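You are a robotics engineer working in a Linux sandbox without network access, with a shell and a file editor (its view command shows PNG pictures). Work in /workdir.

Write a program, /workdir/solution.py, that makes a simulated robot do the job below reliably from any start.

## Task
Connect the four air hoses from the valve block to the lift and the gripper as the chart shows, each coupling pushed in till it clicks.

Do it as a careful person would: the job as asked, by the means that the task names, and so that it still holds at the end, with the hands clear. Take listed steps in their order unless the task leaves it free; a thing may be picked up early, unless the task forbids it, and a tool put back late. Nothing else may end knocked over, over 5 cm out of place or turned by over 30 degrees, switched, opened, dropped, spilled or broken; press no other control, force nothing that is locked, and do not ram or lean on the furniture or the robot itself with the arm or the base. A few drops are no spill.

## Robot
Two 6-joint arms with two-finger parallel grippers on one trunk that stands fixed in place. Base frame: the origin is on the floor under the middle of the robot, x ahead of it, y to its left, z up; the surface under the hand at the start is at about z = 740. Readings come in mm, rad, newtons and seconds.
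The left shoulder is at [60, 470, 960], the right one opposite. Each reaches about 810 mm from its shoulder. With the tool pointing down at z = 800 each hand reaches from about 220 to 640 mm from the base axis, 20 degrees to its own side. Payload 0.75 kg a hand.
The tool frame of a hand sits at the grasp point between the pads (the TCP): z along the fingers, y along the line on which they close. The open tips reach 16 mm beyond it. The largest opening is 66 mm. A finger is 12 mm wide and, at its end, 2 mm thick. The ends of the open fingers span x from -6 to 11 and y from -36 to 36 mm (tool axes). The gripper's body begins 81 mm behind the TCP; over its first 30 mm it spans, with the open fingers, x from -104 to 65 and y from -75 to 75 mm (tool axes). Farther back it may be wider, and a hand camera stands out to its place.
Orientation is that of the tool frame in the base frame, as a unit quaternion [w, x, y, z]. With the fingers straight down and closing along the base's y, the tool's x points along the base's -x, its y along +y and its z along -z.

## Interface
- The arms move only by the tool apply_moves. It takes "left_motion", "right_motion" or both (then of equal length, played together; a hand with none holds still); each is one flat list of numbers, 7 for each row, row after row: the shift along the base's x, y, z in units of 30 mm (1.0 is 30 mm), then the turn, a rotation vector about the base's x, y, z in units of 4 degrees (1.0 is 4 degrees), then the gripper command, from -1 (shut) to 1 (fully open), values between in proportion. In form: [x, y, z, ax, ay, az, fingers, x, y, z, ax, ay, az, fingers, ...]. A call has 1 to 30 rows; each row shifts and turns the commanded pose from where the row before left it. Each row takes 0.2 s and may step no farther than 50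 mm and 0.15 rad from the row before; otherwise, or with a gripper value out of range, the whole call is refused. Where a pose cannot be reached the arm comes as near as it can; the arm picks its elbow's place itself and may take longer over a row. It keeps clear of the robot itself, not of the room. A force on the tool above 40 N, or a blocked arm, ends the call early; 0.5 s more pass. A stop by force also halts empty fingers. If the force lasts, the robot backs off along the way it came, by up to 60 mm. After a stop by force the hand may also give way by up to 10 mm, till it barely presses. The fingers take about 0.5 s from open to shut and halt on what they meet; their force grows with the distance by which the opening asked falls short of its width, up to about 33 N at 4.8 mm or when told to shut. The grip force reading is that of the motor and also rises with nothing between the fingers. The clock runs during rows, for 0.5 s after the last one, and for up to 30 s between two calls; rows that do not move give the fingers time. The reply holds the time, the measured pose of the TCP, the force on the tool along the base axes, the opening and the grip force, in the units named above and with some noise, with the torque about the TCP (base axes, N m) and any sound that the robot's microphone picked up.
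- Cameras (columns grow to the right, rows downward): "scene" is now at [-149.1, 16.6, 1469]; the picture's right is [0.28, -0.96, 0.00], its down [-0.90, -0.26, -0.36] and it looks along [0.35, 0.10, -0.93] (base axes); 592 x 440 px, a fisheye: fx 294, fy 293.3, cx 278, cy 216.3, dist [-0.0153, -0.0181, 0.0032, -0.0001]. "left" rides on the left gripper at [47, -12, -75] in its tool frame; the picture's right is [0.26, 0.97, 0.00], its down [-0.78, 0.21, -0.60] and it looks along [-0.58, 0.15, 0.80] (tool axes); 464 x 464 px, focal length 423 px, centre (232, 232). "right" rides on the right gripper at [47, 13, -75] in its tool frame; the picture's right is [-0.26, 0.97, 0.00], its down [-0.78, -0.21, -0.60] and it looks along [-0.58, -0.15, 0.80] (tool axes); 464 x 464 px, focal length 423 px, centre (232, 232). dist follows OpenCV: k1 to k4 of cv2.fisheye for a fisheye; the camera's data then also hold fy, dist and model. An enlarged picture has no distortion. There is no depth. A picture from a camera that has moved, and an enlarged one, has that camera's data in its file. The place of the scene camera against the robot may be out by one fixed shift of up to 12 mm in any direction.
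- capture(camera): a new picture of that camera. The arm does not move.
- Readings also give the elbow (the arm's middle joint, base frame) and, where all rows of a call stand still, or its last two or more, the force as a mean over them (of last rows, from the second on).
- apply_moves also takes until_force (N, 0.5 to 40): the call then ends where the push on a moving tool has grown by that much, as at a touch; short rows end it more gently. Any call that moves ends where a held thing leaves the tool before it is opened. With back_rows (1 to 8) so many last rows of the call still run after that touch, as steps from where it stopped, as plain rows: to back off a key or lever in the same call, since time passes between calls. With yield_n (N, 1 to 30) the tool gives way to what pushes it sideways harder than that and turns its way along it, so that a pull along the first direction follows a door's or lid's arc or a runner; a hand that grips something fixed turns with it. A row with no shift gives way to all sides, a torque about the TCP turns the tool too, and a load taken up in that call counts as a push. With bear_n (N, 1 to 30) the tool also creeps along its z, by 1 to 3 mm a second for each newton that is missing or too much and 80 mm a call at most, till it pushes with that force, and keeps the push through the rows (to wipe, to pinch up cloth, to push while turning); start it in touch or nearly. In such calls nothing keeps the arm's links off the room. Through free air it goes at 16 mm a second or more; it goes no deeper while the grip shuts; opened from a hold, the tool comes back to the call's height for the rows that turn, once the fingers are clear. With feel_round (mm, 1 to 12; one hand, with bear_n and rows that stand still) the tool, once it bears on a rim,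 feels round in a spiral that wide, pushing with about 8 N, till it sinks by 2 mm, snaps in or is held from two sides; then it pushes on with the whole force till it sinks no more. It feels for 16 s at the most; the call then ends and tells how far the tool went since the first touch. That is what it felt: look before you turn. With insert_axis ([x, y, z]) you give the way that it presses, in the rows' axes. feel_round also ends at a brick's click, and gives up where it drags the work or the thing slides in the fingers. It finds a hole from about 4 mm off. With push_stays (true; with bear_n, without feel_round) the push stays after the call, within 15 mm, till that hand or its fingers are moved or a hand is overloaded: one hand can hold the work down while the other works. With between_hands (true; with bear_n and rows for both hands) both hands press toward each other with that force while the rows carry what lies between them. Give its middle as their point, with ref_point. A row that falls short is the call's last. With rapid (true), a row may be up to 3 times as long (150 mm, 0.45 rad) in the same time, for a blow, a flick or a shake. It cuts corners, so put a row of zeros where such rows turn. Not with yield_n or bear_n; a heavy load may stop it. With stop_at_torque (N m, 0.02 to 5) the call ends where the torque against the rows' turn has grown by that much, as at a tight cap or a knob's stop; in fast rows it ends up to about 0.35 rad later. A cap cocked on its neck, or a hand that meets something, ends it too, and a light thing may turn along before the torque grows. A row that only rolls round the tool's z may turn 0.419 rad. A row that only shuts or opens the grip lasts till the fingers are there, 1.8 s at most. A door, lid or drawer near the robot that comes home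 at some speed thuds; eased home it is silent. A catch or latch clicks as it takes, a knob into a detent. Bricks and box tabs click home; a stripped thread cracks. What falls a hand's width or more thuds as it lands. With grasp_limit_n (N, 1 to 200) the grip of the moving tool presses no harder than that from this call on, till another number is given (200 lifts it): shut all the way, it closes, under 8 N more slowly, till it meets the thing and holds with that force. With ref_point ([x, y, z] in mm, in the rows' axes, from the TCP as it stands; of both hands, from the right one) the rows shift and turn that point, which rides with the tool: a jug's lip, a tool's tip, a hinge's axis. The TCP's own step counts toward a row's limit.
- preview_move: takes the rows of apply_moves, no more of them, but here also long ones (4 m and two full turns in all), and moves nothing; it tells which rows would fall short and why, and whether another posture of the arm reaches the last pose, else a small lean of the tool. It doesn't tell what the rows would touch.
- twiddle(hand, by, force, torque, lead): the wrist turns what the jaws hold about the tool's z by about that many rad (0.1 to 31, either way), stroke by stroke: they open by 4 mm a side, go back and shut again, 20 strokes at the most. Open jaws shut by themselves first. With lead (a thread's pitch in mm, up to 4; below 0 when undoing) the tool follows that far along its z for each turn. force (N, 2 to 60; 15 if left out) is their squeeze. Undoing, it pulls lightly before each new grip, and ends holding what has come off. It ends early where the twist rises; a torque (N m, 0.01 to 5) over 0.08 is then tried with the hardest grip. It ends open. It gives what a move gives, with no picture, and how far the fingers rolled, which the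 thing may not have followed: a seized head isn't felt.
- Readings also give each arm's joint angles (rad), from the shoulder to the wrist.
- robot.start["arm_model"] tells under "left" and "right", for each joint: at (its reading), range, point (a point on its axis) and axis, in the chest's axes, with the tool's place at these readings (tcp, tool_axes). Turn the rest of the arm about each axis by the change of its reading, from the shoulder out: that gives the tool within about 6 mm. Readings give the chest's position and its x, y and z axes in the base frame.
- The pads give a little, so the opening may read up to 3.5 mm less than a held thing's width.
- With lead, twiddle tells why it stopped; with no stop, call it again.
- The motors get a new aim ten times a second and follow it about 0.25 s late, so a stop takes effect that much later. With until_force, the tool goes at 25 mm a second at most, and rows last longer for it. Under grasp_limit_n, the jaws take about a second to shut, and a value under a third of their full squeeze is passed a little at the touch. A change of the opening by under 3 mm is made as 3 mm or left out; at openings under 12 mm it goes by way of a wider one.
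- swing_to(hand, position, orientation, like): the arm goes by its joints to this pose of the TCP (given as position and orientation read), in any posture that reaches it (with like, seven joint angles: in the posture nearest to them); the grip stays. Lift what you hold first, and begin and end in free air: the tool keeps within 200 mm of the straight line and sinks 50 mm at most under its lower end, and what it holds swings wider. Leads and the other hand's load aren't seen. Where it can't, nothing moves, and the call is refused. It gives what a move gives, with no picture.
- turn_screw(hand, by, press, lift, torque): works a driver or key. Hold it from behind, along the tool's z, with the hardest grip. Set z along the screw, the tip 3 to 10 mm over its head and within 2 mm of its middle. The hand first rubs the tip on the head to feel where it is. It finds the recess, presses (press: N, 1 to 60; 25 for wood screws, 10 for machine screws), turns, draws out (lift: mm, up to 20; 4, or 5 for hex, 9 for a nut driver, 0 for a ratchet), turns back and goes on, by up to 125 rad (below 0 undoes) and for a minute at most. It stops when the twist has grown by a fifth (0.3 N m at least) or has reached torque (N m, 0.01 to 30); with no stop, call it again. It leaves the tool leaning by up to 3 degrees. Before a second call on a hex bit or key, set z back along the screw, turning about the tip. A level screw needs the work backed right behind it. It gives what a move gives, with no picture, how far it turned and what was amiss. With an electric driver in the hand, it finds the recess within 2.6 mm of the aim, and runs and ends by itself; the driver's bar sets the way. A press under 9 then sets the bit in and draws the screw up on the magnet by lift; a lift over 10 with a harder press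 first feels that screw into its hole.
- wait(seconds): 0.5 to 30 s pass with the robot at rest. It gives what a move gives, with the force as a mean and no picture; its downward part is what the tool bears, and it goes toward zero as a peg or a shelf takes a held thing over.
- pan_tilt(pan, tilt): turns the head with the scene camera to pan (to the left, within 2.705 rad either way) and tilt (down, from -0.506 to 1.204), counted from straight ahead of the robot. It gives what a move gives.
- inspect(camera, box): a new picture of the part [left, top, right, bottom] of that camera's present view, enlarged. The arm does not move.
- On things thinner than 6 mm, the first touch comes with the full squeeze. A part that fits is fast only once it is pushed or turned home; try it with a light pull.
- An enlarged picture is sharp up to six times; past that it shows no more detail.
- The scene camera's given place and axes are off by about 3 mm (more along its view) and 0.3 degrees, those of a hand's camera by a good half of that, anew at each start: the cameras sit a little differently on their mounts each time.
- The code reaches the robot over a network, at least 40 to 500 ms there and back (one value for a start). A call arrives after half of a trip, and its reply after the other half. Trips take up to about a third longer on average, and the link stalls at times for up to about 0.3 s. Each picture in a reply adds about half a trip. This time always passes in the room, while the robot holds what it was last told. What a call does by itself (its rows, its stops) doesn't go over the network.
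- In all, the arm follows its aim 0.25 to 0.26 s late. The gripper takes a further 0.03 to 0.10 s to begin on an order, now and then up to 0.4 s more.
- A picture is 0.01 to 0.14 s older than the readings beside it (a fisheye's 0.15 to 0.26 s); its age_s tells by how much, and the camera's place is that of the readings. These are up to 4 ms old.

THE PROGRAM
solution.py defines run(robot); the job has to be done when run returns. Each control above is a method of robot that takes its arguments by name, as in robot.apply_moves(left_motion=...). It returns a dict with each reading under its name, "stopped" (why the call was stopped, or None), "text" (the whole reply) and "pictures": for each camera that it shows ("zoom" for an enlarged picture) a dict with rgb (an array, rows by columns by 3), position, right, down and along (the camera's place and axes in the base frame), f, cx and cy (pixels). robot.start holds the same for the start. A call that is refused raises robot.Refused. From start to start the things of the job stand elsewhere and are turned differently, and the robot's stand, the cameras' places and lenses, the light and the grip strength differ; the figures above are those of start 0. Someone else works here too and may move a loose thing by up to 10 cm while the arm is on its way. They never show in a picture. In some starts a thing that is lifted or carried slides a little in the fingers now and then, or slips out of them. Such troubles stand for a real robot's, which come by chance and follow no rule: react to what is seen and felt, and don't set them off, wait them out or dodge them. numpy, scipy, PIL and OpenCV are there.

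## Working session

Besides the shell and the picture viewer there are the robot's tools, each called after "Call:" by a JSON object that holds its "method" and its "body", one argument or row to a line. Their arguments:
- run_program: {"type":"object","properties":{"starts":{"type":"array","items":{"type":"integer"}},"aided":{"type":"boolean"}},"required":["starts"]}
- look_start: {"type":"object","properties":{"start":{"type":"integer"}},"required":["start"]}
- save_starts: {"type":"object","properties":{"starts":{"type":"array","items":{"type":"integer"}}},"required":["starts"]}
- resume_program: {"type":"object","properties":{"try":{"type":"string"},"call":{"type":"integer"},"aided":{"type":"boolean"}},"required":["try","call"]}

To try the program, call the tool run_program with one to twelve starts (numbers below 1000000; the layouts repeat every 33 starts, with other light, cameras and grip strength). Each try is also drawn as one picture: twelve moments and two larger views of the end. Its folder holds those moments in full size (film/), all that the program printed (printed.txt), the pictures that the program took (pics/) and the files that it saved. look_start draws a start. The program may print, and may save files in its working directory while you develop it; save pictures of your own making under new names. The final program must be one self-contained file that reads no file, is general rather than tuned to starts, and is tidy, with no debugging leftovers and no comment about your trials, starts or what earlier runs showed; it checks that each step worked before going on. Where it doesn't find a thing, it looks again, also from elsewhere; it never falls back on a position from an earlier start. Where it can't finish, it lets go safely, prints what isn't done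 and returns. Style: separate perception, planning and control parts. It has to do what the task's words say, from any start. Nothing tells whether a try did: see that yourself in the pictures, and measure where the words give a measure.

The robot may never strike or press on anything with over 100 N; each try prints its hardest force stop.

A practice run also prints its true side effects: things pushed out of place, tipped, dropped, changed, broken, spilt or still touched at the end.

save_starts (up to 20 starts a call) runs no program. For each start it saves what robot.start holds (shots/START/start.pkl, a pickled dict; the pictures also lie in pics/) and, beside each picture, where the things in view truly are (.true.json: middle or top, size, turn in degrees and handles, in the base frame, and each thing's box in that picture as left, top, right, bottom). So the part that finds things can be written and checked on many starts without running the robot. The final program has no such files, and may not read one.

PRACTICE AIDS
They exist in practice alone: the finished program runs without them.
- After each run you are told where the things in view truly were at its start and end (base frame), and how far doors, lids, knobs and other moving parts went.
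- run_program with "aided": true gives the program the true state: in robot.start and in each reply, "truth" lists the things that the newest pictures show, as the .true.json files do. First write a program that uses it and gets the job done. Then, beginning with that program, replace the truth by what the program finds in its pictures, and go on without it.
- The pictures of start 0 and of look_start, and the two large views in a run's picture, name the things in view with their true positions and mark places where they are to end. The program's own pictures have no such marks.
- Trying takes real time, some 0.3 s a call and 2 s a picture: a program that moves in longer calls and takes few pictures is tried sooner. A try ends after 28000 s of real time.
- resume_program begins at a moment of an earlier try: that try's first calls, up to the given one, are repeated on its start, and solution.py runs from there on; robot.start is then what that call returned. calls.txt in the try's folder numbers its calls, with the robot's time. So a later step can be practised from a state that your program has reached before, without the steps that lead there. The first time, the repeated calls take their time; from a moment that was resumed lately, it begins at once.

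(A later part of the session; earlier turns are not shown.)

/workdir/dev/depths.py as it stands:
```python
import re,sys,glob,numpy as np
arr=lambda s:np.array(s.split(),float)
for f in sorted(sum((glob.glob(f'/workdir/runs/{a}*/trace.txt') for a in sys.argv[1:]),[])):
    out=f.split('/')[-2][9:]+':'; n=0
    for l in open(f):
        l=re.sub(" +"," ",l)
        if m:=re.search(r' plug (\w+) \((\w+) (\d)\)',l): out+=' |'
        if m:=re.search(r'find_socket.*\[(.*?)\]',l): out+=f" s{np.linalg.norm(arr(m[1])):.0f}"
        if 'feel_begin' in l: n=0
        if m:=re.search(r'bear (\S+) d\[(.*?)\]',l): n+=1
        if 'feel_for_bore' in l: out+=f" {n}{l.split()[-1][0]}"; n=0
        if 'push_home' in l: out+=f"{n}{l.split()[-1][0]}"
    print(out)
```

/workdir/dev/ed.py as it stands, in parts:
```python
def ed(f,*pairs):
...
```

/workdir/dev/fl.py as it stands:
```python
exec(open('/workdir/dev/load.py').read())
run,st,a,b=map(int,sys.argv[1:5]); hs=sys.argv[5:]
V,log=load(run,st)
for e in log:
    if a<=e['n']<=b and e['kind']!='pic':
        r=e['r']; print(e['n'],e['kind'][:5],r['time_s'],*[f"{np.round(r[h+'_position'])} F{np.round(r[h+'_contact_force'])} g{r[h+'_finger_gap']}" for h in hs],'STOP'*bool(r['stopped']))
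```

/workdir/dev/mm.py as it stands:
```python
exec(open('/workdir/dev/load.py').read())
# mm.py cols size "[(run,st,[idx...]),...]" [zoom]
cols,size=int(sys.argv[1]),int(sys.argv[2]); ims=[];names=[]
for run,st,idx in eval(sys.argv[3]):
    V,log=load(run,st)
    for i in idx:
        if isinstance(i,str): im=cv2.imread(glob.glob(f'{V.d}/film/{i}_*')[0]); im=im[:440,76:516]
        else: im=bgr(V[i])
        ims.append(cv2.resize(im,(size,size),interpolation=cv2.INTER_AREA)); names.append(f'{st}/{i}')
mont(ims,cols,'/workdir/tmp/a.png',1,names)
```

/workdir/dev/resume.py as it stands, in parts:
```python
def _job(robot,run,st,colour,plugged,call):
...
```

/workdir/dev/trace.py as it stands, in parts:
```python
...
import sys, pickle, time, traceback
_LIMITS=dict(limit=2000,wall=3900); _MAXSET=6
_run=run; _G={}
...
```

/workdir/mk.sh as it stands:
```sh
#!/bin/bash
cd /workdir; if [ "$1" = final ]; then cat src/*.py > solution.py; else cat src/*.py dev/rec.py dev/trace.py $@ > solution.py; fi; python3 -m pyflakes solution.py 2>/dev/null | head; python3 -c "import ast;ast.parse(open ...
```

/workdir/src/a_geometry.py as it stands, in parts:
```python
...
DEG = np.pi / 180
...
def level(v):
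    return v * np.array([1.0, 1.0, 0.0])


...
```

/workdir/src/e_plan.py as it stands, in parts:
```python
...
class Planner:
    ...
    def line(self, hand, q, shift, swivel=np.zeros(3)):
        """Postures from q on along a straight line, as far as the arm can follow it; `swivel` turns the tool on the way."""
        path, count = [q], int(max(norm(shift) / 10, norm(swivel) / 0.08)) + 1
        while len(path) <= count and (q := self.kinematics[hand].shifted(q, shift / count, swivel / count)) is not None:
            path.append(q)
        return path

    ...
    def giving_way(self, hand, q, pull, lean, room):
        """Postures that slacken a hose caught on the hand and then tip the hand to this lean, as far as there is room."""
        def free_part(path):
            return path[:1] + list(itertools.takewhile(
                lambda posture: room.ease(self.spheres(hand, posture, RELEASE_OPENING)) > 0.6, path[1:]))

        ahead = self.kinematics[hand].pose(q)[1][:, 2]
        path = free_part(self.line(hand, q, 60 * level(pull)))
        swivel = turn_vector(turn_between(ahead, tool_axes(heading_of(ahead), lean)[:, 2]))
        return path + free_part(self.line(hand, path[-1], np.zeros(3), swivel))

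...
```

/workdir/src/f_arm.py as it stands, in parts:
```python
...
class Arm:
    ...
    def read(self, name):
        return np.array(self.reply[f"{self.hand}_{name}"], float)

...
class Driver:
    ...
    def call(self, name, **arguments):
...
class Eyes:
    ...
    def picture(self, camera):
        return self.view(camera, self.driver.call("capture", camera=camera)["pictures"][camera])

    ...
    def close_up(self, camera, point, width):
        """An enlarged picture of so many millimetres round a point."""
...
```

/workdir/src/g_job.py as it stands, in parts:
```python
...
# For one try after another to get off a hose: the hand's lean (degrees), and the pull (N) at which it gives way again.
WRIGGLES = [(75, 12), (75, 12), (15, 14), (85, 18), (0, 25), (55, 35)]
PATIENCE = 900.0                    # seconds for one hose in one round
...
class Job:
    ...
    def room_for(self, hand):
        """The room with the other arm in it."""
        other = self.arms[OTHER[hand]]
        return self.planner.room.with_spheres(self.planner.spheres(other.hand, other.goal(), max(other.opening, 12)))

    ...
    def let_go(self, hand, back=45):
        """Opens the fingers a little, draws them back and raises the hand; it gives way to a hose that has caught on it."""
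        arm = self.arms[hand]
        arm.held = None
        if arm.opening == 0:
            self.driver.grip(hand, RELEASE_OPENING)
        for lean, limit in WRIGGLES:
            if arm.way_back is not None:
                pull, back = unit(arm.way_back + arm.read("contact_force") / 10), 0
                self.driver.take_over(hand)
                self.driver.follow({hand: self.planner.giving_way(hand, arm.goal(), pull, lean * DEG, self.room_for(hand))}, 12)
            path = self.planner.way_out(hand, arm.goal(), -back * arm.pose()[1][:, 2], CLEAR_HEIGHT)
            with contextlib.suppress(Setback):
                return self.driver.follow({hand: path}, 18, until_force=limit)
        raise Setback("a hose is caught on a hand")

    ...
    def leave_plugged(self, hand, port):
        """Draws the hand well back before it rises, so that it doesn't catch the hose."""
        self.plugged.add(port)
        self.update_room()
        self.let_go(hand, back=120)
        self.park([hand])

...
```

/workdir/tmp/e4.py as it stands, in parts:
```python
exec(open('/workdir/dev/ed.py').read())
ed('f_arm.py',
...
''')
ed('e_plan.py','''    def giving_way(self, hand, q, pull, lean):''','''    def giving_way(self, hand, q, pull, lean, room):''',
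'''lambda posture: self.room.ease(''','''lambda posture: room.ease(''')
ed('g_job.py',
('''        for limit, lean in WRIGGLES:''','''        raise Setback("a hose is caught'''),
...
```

```bash
cd /workdir; sed 's/  */ /g; s/trim.*//; s/\.0\b//g; s/^ //; s/\[ /[/g; s/rot\[[^]]*\]//' runs/030_start228/trace.txt | grep -v "protrusion.*-> -0\|settle\|bear 8\|bear 14\|bear 18\|grip.*26\|let_go\|bear 4\|bear 1[157]" | cut -c1-120
```

```text
3 970 p1 ! stopped in row 10 (right hand): the force on the tool changed by as much as was asked; the commanded pose now
3 970 p1 SETBACK stopped in row 10 (right hand): the force on the tool changed by as much as was asked; the commanded po
4 971.1 p1 giving_way right [0.8 -0.2 -0.6] 1.31 
4 971.1 p1 giving_way -> [448. -17. 876.][494. -29. 876.][0.96 0.06 -0.26]
6 981.4 p1 ! stopped in row 8 (right hand): the force on the tool changed by as much as was asked; the commanded pose no
6 981.4 p1 SETBACK stopped in row 8 (right hand): the force on the tool changed by as much as was asked; the commanded p
7 982.5 p1 giving_way right [0.1 0. -1. ] 0.26 
7 982.5 p1 giving_way -> [485. -20. 940.][491. -19. 940.][0.33 0.03 -0.94]
9 993.1 p1 ! heard: pop
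12 1003.1 p1 connect green
13 1003.1 p2 check_hold left -> C[2.5 0.8 14.3][0.85 -0. 0.53] tilt32.2 along2.6 tip[25.3 0.6 28.7]
13 1003.1 p2 plug left (lift 0) -1.27
17 1015.8 p3 check_hold left -> C[2.5 0.6 14.4][0.84 -0. 0.54] tilt32.9 along2.6 tip[25.2 0.5 29. ]
18 1015.8 p4 find_socket V3 [387.1 112.8 797.3] -> ([386.7 113.5 797.9] ) [-0.4 0.7 0.6]
20 1021.8 p4 creep left 3 -> None miss[0.8 -2.4 1.2]
20 1021.8 p4 feel_begin
23 1026.8 p4 feel_for_bore True
26 1031.8 p4 ! heard: snap
28 1035.1 p4 bear 1 d[2.5 -2.7 -14.2]  F[-5. 6. 7.] gap11 clk1 T[389, 112, 808] 1
29 1035.1 p5 protrusion V4 green [386.7 113.5 797.9] -> -1.43 
29 1035.1 p5 push_home left [386.7 113.5 797.9] -1.27 -> True 
32 1053.2 p5 inspect_plugs 0.80
35 1053.2 p8 protrusion V6 yellow [387.3 56.8 797.3] -> None 
35 1053.2 p8 connect yellow
35 1053.2 p8 press_again (valve 0)
40 1071.2 p9 creep left 7 -> None miss[0.2 1.2 0.2]
41 1072.9 p9 grip left 0 -> 12.50 miss[0.6 1.2 0.3]
45 1079.6 p9 bear 20 d[146. -77.8 -14.3]  F[-8. 7. 23.] gap12.5 clk1 T[535, 34, 808] 4
46 1081.2 p9 bear 1 d[145.8 -77.9 -14. ]  F[-7. 6. 6.] gap12.5 clk1 T[535, 34, 808] 4
49 1099.6 p9 pick_up 
53 1099.6 p13 follow_hose V10 
57 1113.4 p15 look_for left [459.5 46.6 815.3] 240 -> ((V13 V14) (C[391.6 -55.3 756.7][-0.29 -0.93 -0.24])) 
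57 1113.4 p15 trace_hose (V10 V13 V14) yellow C[531.8 36.4 811.3][-0. -0. -1.] 741.01 -> .xx.xxxxxxxxxxxxxxxxxxxxxxxxxxx
58 1122.2 p15 take G(r in[0.32 0.14 -0.94] t21 f1 o32 d6 c6.7 C[391.6 -55.3 756.7][-0.29 -0.93 -0.24]) (V13 V14)
63 1137.9 p16 creep right 7 -> None miss[1.2 0. 0.5]
64 1139.6 p16 grip right 0 -> 11.30 miss[1.6 0.6 0.4]
66 1144 p17 check_hold right -> C[6.1 1.9 12. ][0.93 0.01 0.38] tilt22.1 along0 tip[31.1 2.2 22.1]
66 1144 p17 plug right (lift 1) 0.75
71 1160.1 p18 check_hold right -> C[6. 1.8 12.3][0.93 0. 0.38] tilt22.3 along0 tip[31. 1.9 22.5]
72 1160.1 p19 find_socket V18 [387.3 56.8 797.3] -> ([386.7 57.4 798.7] ) [-0.6 0.6 1.4]
74 1164 p20 check_hold right -> C[6. 2.2 12.2][0.93 0. 0.37] tilt21.7 along-0.1 tip[31.1 2.3 22.2]
75 1164 p21 find_socket V20 [387.3 56.8 797.3] -> ([391. 60.5 797.5] ) [3.7 3.7 0.2]
81 1179.8 p21 creep right 3 -> None miss[-1.4 0.6 1.5]
81 1179.8 p21 feel_begin
83 1183.1 p21 feel_for_bore True
87 1189.8 p21 ! heard: snap
87 1189.8 p21 bear 20 d[-1.4 -0.8 -14.4]  F[2. 2. 18.] gap11 clk2 T[389, 56, 807] 1
89 1193.2 p21 bear 1 d[-1. -0.1 -14.3]  F[-4. -7. 5.] gap11 clk2 T[389, 56, 808] 0
90 1193.2 p22 push_home right [386.7 57.4 798.7] 0.75 -> True 
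94 1217.5 p22 connect blue
94 1217.5 p22 press_again (valve 2)
100 1235.1 p23 creep right 7 -> None miss[-1. -0.3 -0.5]
101 1236.8 p23 grip right 0 -> 12.50 miss[-0.5 -0.6 -0.3]
105 1243.5 p23 bear 20 d[144.8 -121. -12.2]  F[-3. -3. 23.] gap12.5 clk2 T[535, -65, 808] 4
106 1245.1 p23 bear 1 d[144.4 -121. -12. ]  F[-5. -4. 5.] gap12.5 clk2 T[535, -65, 808] 3
109 1264.8 p23 connect red
109 1264.8 p23 press_again (gripper 0)
116 1285.8 p24 creep left 7 -> None miss[0.5 0.1 0.2]
117 1287.5 p24 grip left 0 -> 11.30 miss[0.1 -0.5 0.9]
121 1294.1 p24 bear 20 d[1.6 -166.5 -14.1]  F[-6. 9. 23.] gap11 clk2 T[389, -108, 808] 1
122 1295.8 p24 bear 1 d[1.6 -166.3 -13.9]  F[-7. 13. 8.] gap11 clk2 T[389, -109, 808] 2
126 1317.8 p24 connect green
126 1317.8 p24 press_again (valve 1)
133 1337.9 p25 creep right 7 -> None miss[-0.6 0.3 0.2]
134 1339.6 p25 grip right 0 -> 11.00 miss[0.4 -0.6 0.7]
138 1346.3 p25 bear 20 d[147.4 -71.4 -13.8]  F[-5. -4. 22.] gap11 clk2 T[534, -14, 808] 1
139 1348 p25 bear 1 d[147.1 -71.5 -13.6]  F[-6. -6. 6.] gap11 clk2 T[534, -14, 808] 1
143 1370.3 p25 inspect_plugs 0.80
146 1370.3 p28 END cpu 11 wall 647 plugged 8
```

```bash
cd /workdir; cat > tmp/e5.py <<'E'
exec(open('/workdir/dev/ed.py').read())
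ed('e_plan.py','''self.line(hand, q, 60 * level(pull))''','''self.line(hand, q, pull * [70, 70, 20])''')
ed('g_job.py','''[(75, 12), (75, 12), (15, 14), (85, 18), (0, 25), (55, 35)]''','''[(85, 12), (85, 11), (110, 11), (15, 11), (90, 16), (55, 30)]''',
'''lean * DEG, self.room_for(hand))}, 12)
''','''lean * DEG, self.room_for(hand))}, 12)
                self.driver.call("wait", seconds=5)
''')
E
python3 tmp/e5.py
cat > tmp/r1.py <<'E'
def _run(robot):
    job=_job(robot,27,228,'green',['red','blue','yellow'],412)
    for a in job.arms.values(): a.adrift=False
    f=job.driver.follow
    def g(*a,**k):
        try: return f(*a,**k)
        finally: job.eyes.close_up('scene',np.array([440,-10,860]),300); job.eyes.picture('left')
    job.driver.follow=g
    try: job.leave_plugged('right',('valve',1))
    except Setback as s: print(s)
E
./mk.sh dev/resume.py tmp/r1.py
```

```text
(no output)
```

Call:
{"method": "resume_program", "body": {
  "try": "027_start228",
  "call": 412,
  "aided": true
}}

```text
start 228: the program ran to its end; ended at 1004 s after 17 calls; force stops 0; side effects: air green hose a is still touched; picture: runs/031_start228/film.png
truly, at the start (base frame, mm): yellow hose middle [486.0, 331.0, 743.0]; yellow coupling middle [398.0, 399.0, 746.0], turned -114.0 degrees; yellow coupling middle [376.0, 352.0, 746.0], turned -114.0 degrees; green hose middle [568.0, -292.0, 743.0]; green coupling middle [490.0, -208.0, 746.0], turned -113.0 degrees; green coupling middle [470.0, -256.0, 746.0], turned -113.0 degrees; blue hose middle [478.0, 229.0, 743.0]; blue coupling middle [377.0, 277.0, 746.0], turned -102.0 degrees; blue coupling middle [366.0, 226.0, 746.0], turned -102.0 degrees; red hose middle [455.0, -399.0, 743.0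]; red coupling middle [343.0, -405.0, 746.0], turned -73.0 degrees; red coupling middle [358.0, -455.0, 746.0], turned -73.0 degrees; hose chart middle [740.0, -104.0, 873.0], turned -101.0 degrees
truly, at the end (base frame, mm): yellow hose middle [443.0, -8.0, 872.0]; yellow coupling middle [389.0, 55.0, 808.0], turned -15.0 degrees; yellow coupling middle [534.0, 35.0, 808.0], turned -157.0 degrees; green hose middle [484.0, 85.0, 897.0]; green coupling middle [401.0, 126.0, 954.0], turned -164.0 degrees; green coupling middle [534.0, -15.0, 808.0], turned 63.0 degrees; blue hose middle [440.0, -84.0, 870.0]; blue coupling middle [389.0, -164.0, 808.0], turned 32.0 degrees; blue coupling middle [534.0, -65.0, 808.0], turned -159.0 degrees; red hose middle [460.0, -128.0, 895.0]; red coupling middle [534.0, -115.0, 808.0], turned -28.0 degrees; red coupling middle [389.0, -108.0, 808.0], turned 149.0 degrees; hose chart middle [740.0, -104.0, 873.0], turned -101.0 degrees
```

```bash
cd /workdir; d=$(ls -d runs/*_start228 | tail -1); r=${d:5:3}; grep -v SETB $d/trace.txt | cut -c1-110; python3 dev/fl.py $((10#$r)) 228 0 40 right; python3 dev/mm.py 3 420 "[($((10#$r)),228,[1,3,5,2,4,6])]"
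```

```text
   2  963.4 p1 let_go  right
   3  970.0 p1    ! stopped in row 10 (right hand): the force on the tool changed by as much as was asked; the
   6  972.1 p3 giving_way  right  [ 0.8 -0.1 -0.6] 1.48 
   6  972.1 p3    giving_way  ->  [448. -17. 876.][504. -27. 864.][ 0.97  0.07 -0.23]
  17 1003.0 p9 END cpu 1 wall 93 plugged 7
1 wait 963.4 [535. -32. 813.] F[-2. -3.  0.] g25.9 
3 apply 970.0 [455. -33. 866.] F[ 0. -2. -1.] g25.7 STOP
6 swing 972.1 [455. -32. 866.] F[ 2.  2. -2.] g25.9 
7 apply 978.0 [513. -49. 853.] F[1. 1. 0.] g25.9 
10 wait 985.0 [513. -50. 851.] F[-0.  0.  1.] g25.9 
11 apply 992.9 [512. -44. 995.] F[ 0. -0. -3.] g25.9 
14 apply 998.5 [ 512. -407. 1005.] F[5. 3. 0.] g25.9 
15 apply 1003.0 [ 304. -515. 1023.] F[ 3. -2.  2.] g25.9 
```

View /workdir/tmp/a.png

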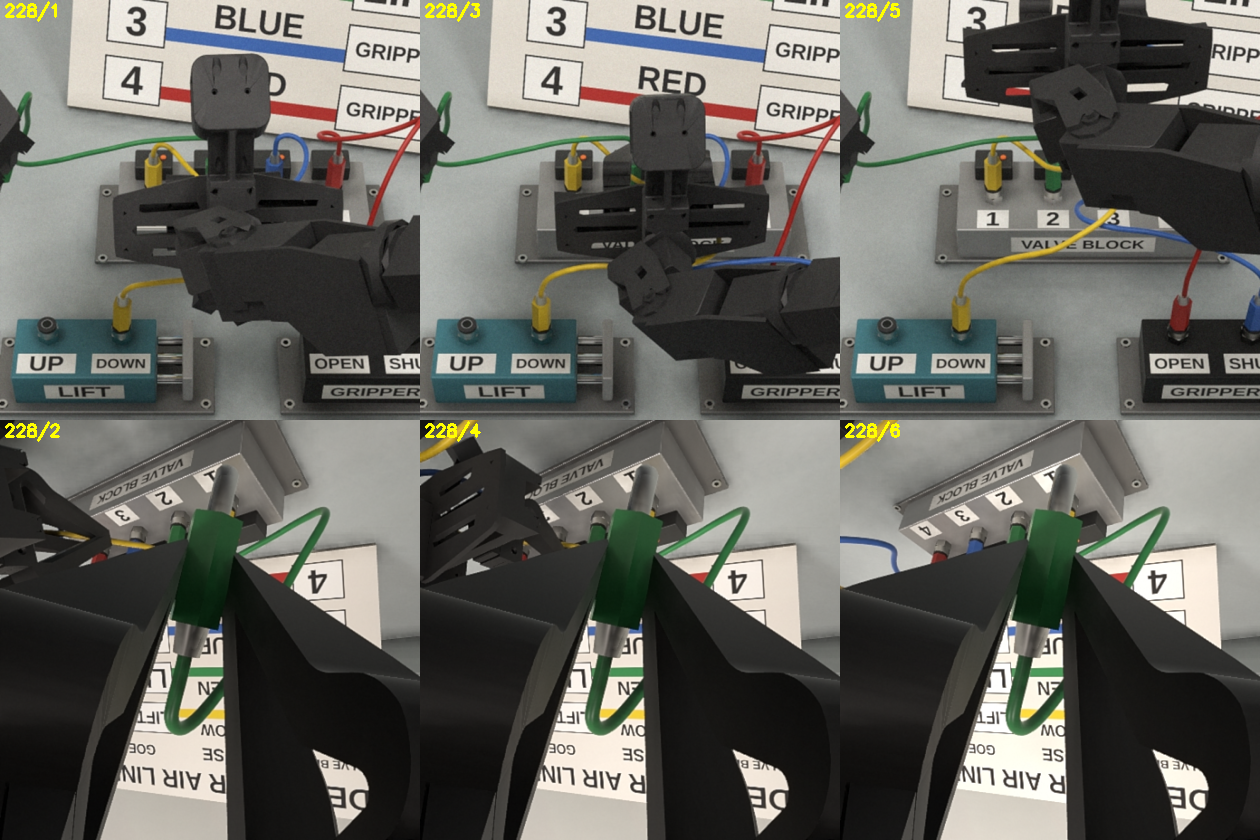

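```bash
cd /workdir; sed -i 's/_MAXSET=6/_MAXSET=9/' dev/trace.py; ./mk.sh; cp -r src tmp/src_032
```

```text
(no output)
```

Call:
{"method": "run_program", "body": {
  "starts": [231,234,235,239,240,243,245,250,252,258,261,263],
  "aided": false
}}

```text
start 231: the program ran to its end; ended at 848 s after 384 calls; force stops 0; side effects: none; picture: runs/032_start231/film.png
truly, at the start (base frame, mm): yellow hose middle [364.0, 342.0, 743.0]; yellow coupling middle [267.0, 397.0, 746.0], turned -106.0 degrees; yellow coupling middle [252.0, 347.0, 746.0], turned -106.0 degrees; green hose middle [367.0, -253.0, 743.0]; green coupling middle [262.0, -213.0, 746.0], turned -98.0 degrees; green coupling middle [255.0, -264.0, 746.0], turned -98.0 degrees; blue hose middle [485.0, 265.0, 743.0]; blue coupling middle [374.0, 274.0, 746.0], turned -81.0 degrees; blue coupling middle [382.0, 223.0, 746.0], turned -81.0 degrees; red hose middle [530.0, -354.0, 743.0]; red coupling middle [419.0, -352.0, 746.0], turned -78.0 degrees; red coupling middle [429.0, -403.0, 746.0], turned -78.0 degrees
truly, at the end (base frame, mm): yellow hose middle [417.0, 64.0, 809.0]; yellow coupling middle [484.0, 85.0, 808.0], turned 177.0 degrees; yellow coupling middle [339.0, 106.0, 808.0], turned 27.0 degrees; green hose middle [449.0, 122.0, 827.0]; green coupling middle [339.0, 162.0, 808.0], turned 160.0 degrees; green coupling middle [484.0, 35.0, 808.0], turned -57.0 degrees; blue hose middle [450.0, -90.0, 828.0]; blue coupling middle [484.0, -15.0, 808.0], turned -98.0 degrees; blue coupling middle [339.0, -114.0, 808.0], turned 27.0 degrees; red hose middle [438.0, -21.0, 822.0]; red coupling middle [339.0, -58.0, 808.0], turned -163.0 degrees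; red coupling middle [484.0, -65.0, 808.0], turned -49.0 degrees
All four hoses are connected.

start 234: the program ran to its end; ended at 1174 s after 546 calls; force stops 0; side effects: none; picture: runs/032_start234/film.png
truly, at the start (base frame, mm): yellow hose middle [494.0, 457.0, 743.0]; green hose middle [477.0, -220.0, 743.0]; green coupling middle [369.0, -192.0, 746.0], turned -91.0 degrees; green coupling middle [367.0, -244.0, 746.0], turned -91.0 degrees; blue hose middle [398.0, 249.0, 743.0]; blue coupling middle [319.0, 328.0, 746.0], turned -121.0 degrees; blue coupling middle [292.0, 284.0, 746.0], turned -121.0 degrees; red hose middle [511.0, -339.0, 743.0]; red coupling middle [399.0, -335.0, 746.0], turned -79.0 degrees; red coupling middle [409.0, -386.0, 746.0], turned -79.0 degrees
truly, at the end (base frame, mm): yellow hose middle [404.0, 41.0, 822.0]; yellow coupling middle [339.0, 106.0, 808.0], turned 32.0 degrees; yellow coupling middle [484.0, 85.0, 808.0], turned 176.0 degrees; green hose middle [446.0, 122.0, 823.0]; green coupling middle [484.0, 35.0, 808.0], turned -39.0 degrees; blue hose middle [449.0, -91.0, 827.0]; blue coupling middle [484.0, -15.0, 808.0], turned -99.0 degrees; blue coupling middle [339.0, -114.0, 808.0], turned 22.0 degrees; red hose middle [413.0, -6.0, 826.0]; red coupling middle [484.0, -65.0, 808.0], turned -22.0 degrees; red coupling middle [339.0, -58.0, 808.0], turned 128.0 degrees
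blue hose: the coupling has shifted in the fingers
blue hose: the coupling has shifted in the fingers
blue hose: the coupling has shifted in the fingers
blue hose: the coupling has shifted in the fingers
blue hose: the coupling has shifted in the fingers
blue hose: the coupling has shifted in the fingers
blue hose: the coupling has shifted in the fingers
All four hoses are connected.

start 235: the program ran to its end; ended at 1115 s after 485 calls; force stops 0; side effects: none; picture: runs/032_start235/film.png
truly, at the start (base frame, mm): yellow hose middle [450.0, 277.0, 743.0]; yellow coupling middle [354.0, 334.0, 746.0], turned -107.0 degrees; yellow coupling middle [338.0, 284.0, 746.0], turned -107.0 degrees; green hose middle [371.0, -168.0, 743.0]; green coupling middle [262.0, -143.0, 746.0], turned -90.0 degrees; green coupling middle [262.0, -195.0, 746.0], turned -90.0 degrees; blue hose middle [357.0, 373.0, 746.0]; blue coupling middle [247.0, 355.0, 746.0], turned -65.0 degrees; blue coupling middle [269.0, 308.0, 746.0], turned -65.0 degrees; red hose middle [363.0, -309.0, 743.0]; red coupling middle [252.0, -305.0, 746.0], turned -79.0 degrees; red coupling middle [262.0, -356.0, 746.0], turned -79.0 degrees; hose chart middle [687.0, 150.0, 873.0], turned -101.0 degrees
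truly, at the end (base frame, mm): yellow hose middle [379.0, 108.0, 837.0]; yellow coupling middle [289.0, 156.0, 808.0], turned 66.0 degrees; yellow coupling middle [434.0, 135.0, 808.0], turned -151.0 degrees; green hose middle [363.0, 146.0, 815.0]; green coupling middle [289.0, 212.0, 808.0], turned 88.0 degrees; green coupling middle [434.0, 85.0, 808.0], turned -57.0 degrees; blue hose middle [355.0, 15.0, 840.0]; blue coupling middle [289.0, -64.0, 808.0], turned 66.0 degrees; blue coupling middle [434.0, 35.0, 808.0], turned -103.0 degrees; red hose middle [357.0, 48.0, 819.0]; red coupling middle [434.0, -14.0, 808.0], turned 9.0 degrees; red coupling middle [289.0, -8.0, 808.0], turned 104.0 degrees; yellow agar plate middle [389.0, -857.0, 754.0], turned -77.0 degrees; blue-capped pot middle [479.0, -857.0, 781.0], turned -90.0 degrees
red hose: stopped in row 11 (right hand): the held thing left the tool; the commanded pose is now the measured one
blue hose: stopped in row 9 (left hand): the held thing left the tool; the commanded pose is now the measured one
green hose: a coupling isn't seated
blue hose: a coupling isn't seated
All four hoses are connected.

start 239: the program ran to its end; ended at 1520 s after 699 calls; force stops 0; side effects: none; picture: runs/032_start239/film.png
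truly, at the start (base frame, mm): yellow hose middle [455.0, 217.0, 743.0]; yellow coupling middle [377.0, 298.0, 746.0], turned -123.0 degrees; yellow coupling middle [350.0, 254.0, 746.0], turned -119.0 degrees; green hose middle [444.0, -393.0, 743.0]; blue hose middle [463.0, 143.0, 744.0]; blue coupling middle [357.0, 170.0, 746.0], turned -92.0 degrees; blue coupling middle [352.0, 122.0, 746.0], turned -89.0 degrees; red hose middle [481.0, -572.0, 743.0]; red coupling middle [377.0, -533.0, 746.0], turned -124.0 degrees; hose chart middle [754.0, -74.0, 873.0], turned -97.0 degrees
truly, at the end (base frame, mm): yellow hose middle [401.0, -52.0, 815.0]; yellow coupling middle [484.0, -15.0, 808.0], turned -44.0 degrees; green hose middle [389.0, -30.0, 837.0]; green coupling middle [484.0, -65.0, 808.0], turned -50.0 degrees; green coupling middle [339.0, 62.0, 808.0], turned 163.0 degrees; blue hose middle [421.0, -184.0, 809.0]; blue coupling middle [484.0, -115.0, 808.0], turned 140.0 degrees; blue coupling middle [339.0, -215.0, 808.0], turned 82.0 degrees; red hose middle [435.0, -118.0, 817.0]; red coupling middle [484.0, -165.0, 808.0], turned -63.0 degrees; red coupling middle [339.0, -158.0, 808.0], turned 130.0 degrees
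blue hose: the coupling has shifted in the fingers
All four hoses are connected.

start 240: the program ran to its end; ended at 934 s after 419 calls; force stops 0; side effects: none; picture: runs/032_start240/film.png
truly, at the start (base frame, mm): yellow hose middle [422.0, 267.0, 743.0]; yellow coupling middle [310.0, 258.0, 746.0], turned -72.0 degrees; yellow coupling middle [327.0, 209.0, 746.0], turned -72.0 degrees; green hose middle [513.0, -334.0, 743.0]; green coupling middle [409.0, -375.0, 746.0], turned -55.0 degrees; green coupling middle [438.0, -418.0, 746.0], turned -55.0 degrees; blue hose middle [408.0, 106.0, 743.0]; blue coupling middle [308.0, 154.0, 746.0], turned -102.0 degrees; blue coupling middle [297.0, 103.0, 746.0], turned -102.0 degrees; red hose middle [380.0, -475.0, 743.0]; red coupling middle [270.0, -455.0, 746.0], turned -87.0 degrees; red coupling middle [273.0, -507.0, 746.0], turned -87.0 degrees; hose chart middle [723.0, -6.0, 873.0], turned -83.0 degrees
truly, at the end (base frame, mm): yellow hose middle [428.0, -97.0, 821.0]; yellow coupling middle [484.0, -65.0, 808.0], turned -167.0 degrees; green hose middle [414.0, -68.0, 871.0]; green coupling middle [484.0, -115.0, 808.0], turned -85.0 degrees; green coupling middle [339.0, 12.0, 808.0], turned 161.0 degrees; blue hose middle [429.0, -221.0, 825.0]; blue coupling middle [484.0, -165.0, 808.0], turned 99.0 degrees; blue coupling middle [339.0, -264.0, 808.0], turned 33.0 degrees; red hose middle [428.0, -163.0, 816.0]; red coupling middle [484.0, -215.0, 808.0], turned -39.0 degrees; red coupling middle [339.0, -208.0, 808.0], turned 157.0 degrees
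All four hoses are connected.

start 243: the program ran to its end; ended at 907 s after 431 calls; force stops 0; side effects: none; picture: runs/032_start243/film.png
truly, at the start (base frame, mm): yellow hose middle [523.0, 340.0, 743.0]; yellow coupling middle [417.0, 377.0, 746.0], turned -96.0 degrees; yellow coupling middle [412.0, 325.0, 746.0], turned -96.0 degrees; green hose middle [514.0, -360.0, 744.0]; green coupling middle [434.0, -284.0, 746.0], turned -114.0 degrees; green coupling middle [404.0, -329.0, 746.0], turned -121.0 degrees; blue hose middle [430.0, 273.0, 743.0]; blue coupling middle [319.0, 288.0, 746.0], turned -84.0 degrees; blue coupling middle [324.0, 236.0, 746.0], turned -84.0 degrees; red hose middle [533.0, -360.0, 745.0]; red coupling middle [422.0, -378.0, 746.0], turned -68.0 degrees; red coupling middle [444.0, -426.0, 746.0], turned -65.0 degrees; hose chart middle [755.0, 54.0, 873.0], turned -106.0 degrees
truly, at the end (base frame, mm): yellow hose middle [448.0, -10.0, 830.0]; yellow coupling middle [389.0, 56.0, 808.0], turned -8.0 degrees; yellow coupling middle [534.0, 35.0, 808.0], turned 173.0 degrees; green hose middle [503.0, 74.0, 837.0]; green coupling middle [389.0, 112.0, 808.0], turned 167.0 degrees; green coupling middle [534.0, -15.0, 808.0], turned -81.0 degrees; blue hose middle [461.0, -128.0, 899.0]; blue coupling middle [389.0, -164.0, 808.0], turned 35.0 degrees; blue coupling middle [534.0, -64.0, 808.0], turned -161.0 degrees; red hose middle [451.0, -136.0, 882.0]; red coupling middle [534.0, -115.0, 808.0], turned 2.0 degrees; red coupling middle [389.0, -108.0, 808.0], turned 152.0 degrees
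green hose: the coupling has shifted in the fingers
All four hoses are connected.

start 245: the program ran to its end; ended at 2002 s after 933 calls; force stops 0; side effects: none; picture: runs/032_start245/film.png
truly, at the start (base frame, mm): yellow hose middle [456.0, 265.0, 743.0]; yellow coupling middle [365.0, 331.0, 746.0], turned -113.0 degrees; yellow coupling middle [345.0, 283.0, 746.0], turned -113.0 degrees; green hose middle [499.0, -309.0, 743.0]; green coupling middle [388.0, -308.0, 746.0], turned -77.0 degrees; green coupling middle [399.0, -358.0, 746.0], turned -77.0 degrees; blue hose middle [453.0, 124.0, 743.0]; blue coupling middle [353.0, 174.0, 746.0], turned -103.0 degrees; blue coupling middle [341.0, 123.0, 746.0], turned -103.0 degrees; red hose middle [448.0, -482.0, 743.0]; red coupling middle [338.0, -461.0, 746.0], turned -87.0 degrees; red coupling middle [341.0, -513.0, 746.0], turned -87.0 degrees; hose chart middle [714.0, -180.0, 873.0], turned -81.0 degrees
truly, at the end (base frame, mm): yellow hose middle [397.0, -36.0, 814.0]; yellow coupling middle [484.0, -15.0, 808.0], turned -38.0 degrees; green hose middle [454.0, 23.0, 834.0]; green coupling middle [339.0, 62.0, 808.0], turned -162.0 degrees; green coupling middle [484.0, -65.0, 808.0], turned -106.0 degrees; blue hose middle [367.0, -386.0, 759.0]; blue coupling middle [381.0, -243.0, 746.0], turned 38.0 degrees; blue coupling middle [337.0, -477.0, 746.0], turned 21.0 degrees; red hose middle [429.0, -114.0, 821.0]; red coupling middle [484.0, -165.0, 808.0], turned -64.0 degrees; red coupling middle [339.0, -158.0, 808.0], turned 152.0 degrees; hose chart middle [714.0, -180.0, 873.0], turned -81.0 degrees
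blue hose: the coupling won't go into its socket
blue hose: the coupling won't go into its socket
cut off by the development guard

start 250: the program ran to its end; ended at 967 s after 401 calls; force stops 0; side effects: none; picture: runs/032_start250/film.png
truly, at the start (base frame, mm): yellow hose middle [450.0, 430.0, 743.0]; yellow coupling middle [338.0, 432.0, 746.0], turned -78.0 degrees; yellow coupling middle [349.0, 381.0, 746.0], turned -78.0 degrees; green hose middle [362.0, -246.0, 743.0]; green coupling middle [249.0, -243.0, 746.0], turned -62.0 degrees; green coupling middle [273.0, -289.0, 746.0], turned -62.0 degrees; blue hose middle [361.0, 245.0, 743.0]; blue coupling middle [249.0, 242.0, 746.0], turned -75.0 degrees; blue coupling middle [262.0, 192.0, 746.0], turned -75.0 degrees; red hose middle [448.0, -489.0, 743.0]; red coupling middle [356.0, -426.0, 746.0], turned -111.0 degrees; red coupling middle [337.0, -474.0, 746.0], turned -111.0 degrees; hose chart middle [641.0, 87.0, 873.0], turned -77.0 degrees
truly, at the end (base frame, mm): yellow hose middle [428.0, 12.0, 817.0]; yellow coupling middle [484.0, 35.0, 808.0], turned -150.0 degrees; green hose middle [438.0, 73.0, 849.0]; green coupling middle [339.0, 112.0, 808.0], turned 160.0 degrees; green coupling middle [484.0, -15.0, 808.0], turned -75.0 degrees; blue hose middle [449.0, -134.0, 819.0]; blue coupling middle [484.0, -65.0, 808.0], turned -92.0 degrees; blue coupling middle [339.0, -164.0, 808.0], turned 23.0 degrees; red hose middle [418.0, -62.0, 818.0]; red coupling middle [484.0, -115.0, 808.0], turned 1.0 degrees; red coupling middle [339.0, -108.0, 808.0], turned 120.0 degrees
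All four hoses are connected.

start 252: the program ran to its end; ended at 1191 s after 549 calls; force stops 0; side effects: none; picture: runs/032_start252/film.png
truly, at the start (base frame, mm): yellow hose middle [339.0, 286.0, 743.0]; yellow coupling middle [234.0, 249.0, 746.0], turned -84.0 degrees; green hose middle [461.0, -372.0, 743.0]; green coupling middle [363.0, -351.0, 746.0], turned -95.0 degrees; green coupling middle [358.0, -403.0, 746.0], turned -95.0 degrees; blue hose middle [316.0, 187.0, 743.0]; red hose middle [323.0, -444.0, 743.0]; hose chart middle [623.0, -191.0, 873.0], turned -93.0 degrees
truly, at the end (base frame, mm): yellow hose middle [378.0, -33.0, 820.0]; yellow coupling middle [434.0, -15.0, 808.0], turned -166.0 degrees; green hose middle [395.0, 5.0, 823.0]; green coupling middle [289.0, 62.0, 808.0], turned 83.0 degrees; green coupling middle [434.0, -65.0, 808.0], turned -102.0 degrees; blue hose middle [393.0, -192.0, 828.0]; blue coupling middle [434.0, -115.0, 808.0], turned -158.0 degrees; blue coupling middle [289.0, -214.0, 808.0], turned 48.0 degrees; red hose middle [385.0, -125.0, 820.0]; red coupling middle [289.0, -158.0, 808.0], turned 150.0 degrees; red coupling middle [434.0, -165.0, 808.0], turned -62.0 degrees
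green hose: stopped in row 10 (right hand): the held thing left the tool; the commanded pose is now the measured one
All four hoses are connected.

start 258: the program ran to its end; ended at 1223 s after 514 calls; force stops 0; side effects: none; picture: runs/032_start258/film.png
truly, at the start (base frame, mm): yellow hose middle [439.0, 345.0, 743.0]; green hose middle [390.0, -262.0, 743.0]; green coupling middle [278.0, -273.0, 746.0], turned -70.0 degrees; green coupling middle [299.0, -330.0, 746.0], turned -67.0 degrees; blue hose middle [340.0, 278.0, 743.0]; blue coupling middle [232.0, 249.0, 746.0], turned -88.0 degrees; red hose middle [306.0, -338.0, 743.0]; hose chart middle [655.0, -49.0, 873.0], turned -91.0 degrees
truly, at the end (base frame, mm): yellow hose middle [353.0, -8.0, 825.0]; yellow coupling middle [289.0, 56.0, 808.0], turned 63.0 degrees; yellow coupling middle [434.0, 35.0, 808.0], turned 167.0 degrees; green hose middle [400.0, 70.0, 833.0]; green coupling middle [289.0, 112.0, 808.0], turned 153.0 degrees; green coupling middle [434.0, -15.0, 808.0], turned -84.0 degrees; blue hose middle [331.0, -92.0, 882.0]; blue coupling middle [434.0, -65.0, 808.0], turned -155.0 degrees; red hose middle [361.0, -107.0, 803.0]; red coupling middle [434.0, -115.0, 808.0], turned 64.0 degrees
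All four hoses are connected.

start 261: the program ran to its end; ended at 1678 s after 815 calls; force stops 0; side effects: none; picture: runs/032_start261/film.png
truly, at the start (base frame, mm): yellow hose middle [486.0, 331.0, 743.0]; yellow coupling middle [398.0, 399.0, 746.0], turned -114.0 degrees; yellow coupling middle [376.0, 352.0, 746.0], turned -114.0 degrees; green hose middle [568.0, -292.0, 743.0]; green coupling middle [490.0, -208.0, 746.0], turned -113.0 degrees; green coupling middle [470.0, -256.0, 746.0], turned -113.0 degrees; blue hose middle [478.0, 229.0, 743.0]; blue coupling middle [377.0, 277.0, 746.0], turned -102.0 degrees; blue coupling middle [366.0, 226.0, 746.0], turned -102.0 degrees; red hose middle [455.0, -399.0, 743.0]; red coupling middle [343.0, -405.0, 746.0], turned -73.0 degrees; red coupling middle [358.0, -455.0, 746.0], turned -73.0 degrees
truly, at the end (base frame, mm): yellow hose middle [457.0, 65.0, 801.0]; yellow coupling middle [390.0, 56.0, 808.0], turned -29.0 degrees; yellow coupling middle [534.0, 35.0, 808.0], turned 173.0 degrees; green hose middle [502.0, 72.0, 838.0]; green coupling middle [389.0, 112.0, 808.0], turned 166.0 degrees; green coupling middle [534.0, -15.0, 808.0], turned -58.0 degrees; blue hose middle [496.0, -143.0, 823.0]; blue coupling middle [534.0, -65.0, 808.0], turned -128.0 degrees; blue coupling middle [389.0, -164.0, 808.0], turned 13.0 degrees; red hose middle [464.0, -51.0, 840.0]; red coupling middle [534.0, -115.0, 808.0], turned -2.0 degrees; red coupling middle [389.0, -108.0, 808.0], turned 139.0 degrees
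green hose: stopped in row 10 (right hand): the held thing left the tool; the commanded pose is now the measured one
green hose: the coupling has shifted in the fingers
green hose: the coupling has shifted in the fingers
All four hoses are connected.

start 263: the program ran to its end; ended at 1243 s after 489 calls; force stops 0; side effects: none; picture: runs/032_start263/film.png
truly, at the start (base frame, mm): yellow hose middle [529.0, 264.0, 743.0]; yellow coupling middle [418.0, 278.0, 746.0], turned -84.0 degrees; yellow coupling middle [424.0, 226.0, 746.0], turned -84.0 degrees; green hose middle [403.0, -365.0, 743.0]; green coupling middle [294.0, -330.0, 746.0], turned -82.0 degrees; green coupling middle [301.0, -382.0, 746.0], turned -82.0 degrees; blue hose middle [475.0, 150.0, 743.0]; blue coupling middle [365.0, 126.0, 746.0], turned -65.0 degrees; blue coupling middle [387.0, 80.0, 746.0], turned -65.0 degrees; red hose middle [562.0, -601.0, 743.0]; red coupling middle [469.0, -539.0, 746.0], turned -110.0 degrees; red coupling middle [451.0, -588.0, 746.0], turned -110.0 degrees; hose chart middle [691.0, -192.0, 873.0], turned -94.0 degrees
truly, at the end (base frame, mm): yellow hose middle [465.0, -92.0, 808.0]; yellow coupling middle [534.0, -65.0, 808.0], turned 172.0 degrees; yellow coupling middle [389.0, -44.0, 808.0], turned -27.0 degrees; green hose middle [499.0, -31.0, 845.0]; green coupling middle [389.0, 12.0, 807.0], turned -155.0 degrees; green coupling middle [534.0, -115.0, 808.0], turned -105.0 degrees; blue hose middle [441.0, -184.0, 825.0]; blue coupling middle [534.0, -165.0, 808.0], turned 106.0 degrees; blue coupling middle [389.0, -264.0, 808.0], turned 73.0 degrees; red hose middle [476.0, -169.0, 821.0];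 red coupling middle [389.0, -208.0, 808.0], turned -107.0 degrees; red coupling middle [534.0, -215.0, 808.0], turned -40.0 degrees
All four hoses are connected.
```

```bash
cd /workdir; ls; wc -l src/*; python3 dev/depths.py 032
```

```text
dev
exp.py
mk.sh
mont.py
old
pics
runs
sb.sh
shots
show.py
solution.py
src
start0
tmp
tr.sh
   163 src/a_geometry.py
   159 src/b_parts.py
   227 src/c_view.py
   392 src/d_hoses.py
   421 src/e_plan.py
   260 src/f_arm.py
   589 src/g_job.py
  2211 total
231: | s0 2T5T | s2 s2 2T5T | s1 2T5T | s1 4F s4 2T6T | s3 s3 2T5T | s1 2T6T | s3 s3 2T6T | s1 2T4T
234: | s3 2T5T | s1 3T5T | s1 3T6T | s5 4F s6 4F s5 4T13T | s2 4F s2 2T6T | s2 4T5T | s1 | s6 | s4 | s1 | s4 | s7 | s3 | s5 s1 2T16F s1 2T6T | s1 4F s1 2T5T
235: | s2 4F s2 2T6T | s1 2T5T | s1 2T5T | s1 4F s2 2T14T | s2 2T5T | s1 4F s1 2T5T | s2 2T6T | s1 2T6T
239: | s3 2T5T | s1 2T5T | s3 2T2F s3 4F s3 2T16F s2 4F s6 4F s2 4F s2 4F s3 4T16F s5 3T16F | s5 4F s3 4F s2 2T9T | s1 2T6T | s1 2T5T | s2 4F s2 3T6T | s0 2T6T | s1 2T6T
240: | s1 2T8T | s3 2T5T | s2 2T5T | s4 s2 2T6T | s3 4T6T | s1 2T5T | s2 s3 3T6T | s0 2T5T
243: | s3 s3 2T5T | s2 3T10T | s2 3T8T | s1 4F s0 2T6T | s2 2T6T | s1 2T6T | | s2 4F s2 4F s6 2T5T | s1 2T5T
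245: | s2 3T6T | s0 2T6T | s2 2T16F s2 4F s2 3T16F s2 2T15F s6 4F s2 4F s1 4F s2 4F s6 4F s3 4F s7 4F s4 4F s5 4F s3 2T16F s2 4F s4 4F | s1 4F s2 4F s2 4F s3 4F s1 4F s3 4F s2 4F s2 4F s2 4F s2 4F s1 4F s2 4F s2 4F s5 2T2F s2 4F s2 4F | s2 4F s2 2T6T | s2 4F s2 2T5T | s2 2T6T | s1 3T6T
250: | s1 s1 2T5T | s2 2T5T | s1 2T5T | s2 s1 2T16F s1 3T5T | s3 2T5T | s1 2T5T | s3 2T6T | s1 s1 2T5T
252: | s3 s3 2T5T | s4 2T6T | s1 4F s1 4F s2 2T5T | s2 2T5T | s5 4F s5 2T5T | s1 3T5T | s5 s5 4F s4 s8 4F s7 s5 3T5T | s1 4F s2 4F s1 4F s2 4F s1 4F s2 4F s1 4F s2 4F s2 2T5T
258: | s2 4F s2 4F s2 4F s2 2T5T | s1 2T6T | s1 2T5T | s2 4F s1 4F s1 2T5T | s2 2T6T | s1 4F s1 3T6T | s4 4F s2 2T5T | s1 3T5T
261: | s1 3T6T | s2 4F s2 4F s2 4F s2 4F s1 4F s2 4F s1 4F s1 4F s3 4F s3 2T6T | s1 4F s1 4F s1 4F s1 4F s1 4F s1 4F s1 4F s1 4F s1 4F s1 4F s1 2T6T | s1 4F s1 4F s1 4F s1 4F s2 2T5T | s2 s1 3T5T | s1 2T6T | s2 4F | s2 4F | s2 4F s3 2T6T | s1 4F s1 4F s1 4F s1 3T5T
263: | s2 2T5T | s1 2T5T | s1 s1 2T5T | s2 4F s2 2T6T | s1 s1 4T12T | s1 4F s1 2T5T | s6 s2 4F s6 2T6T | s1 3T5T
```

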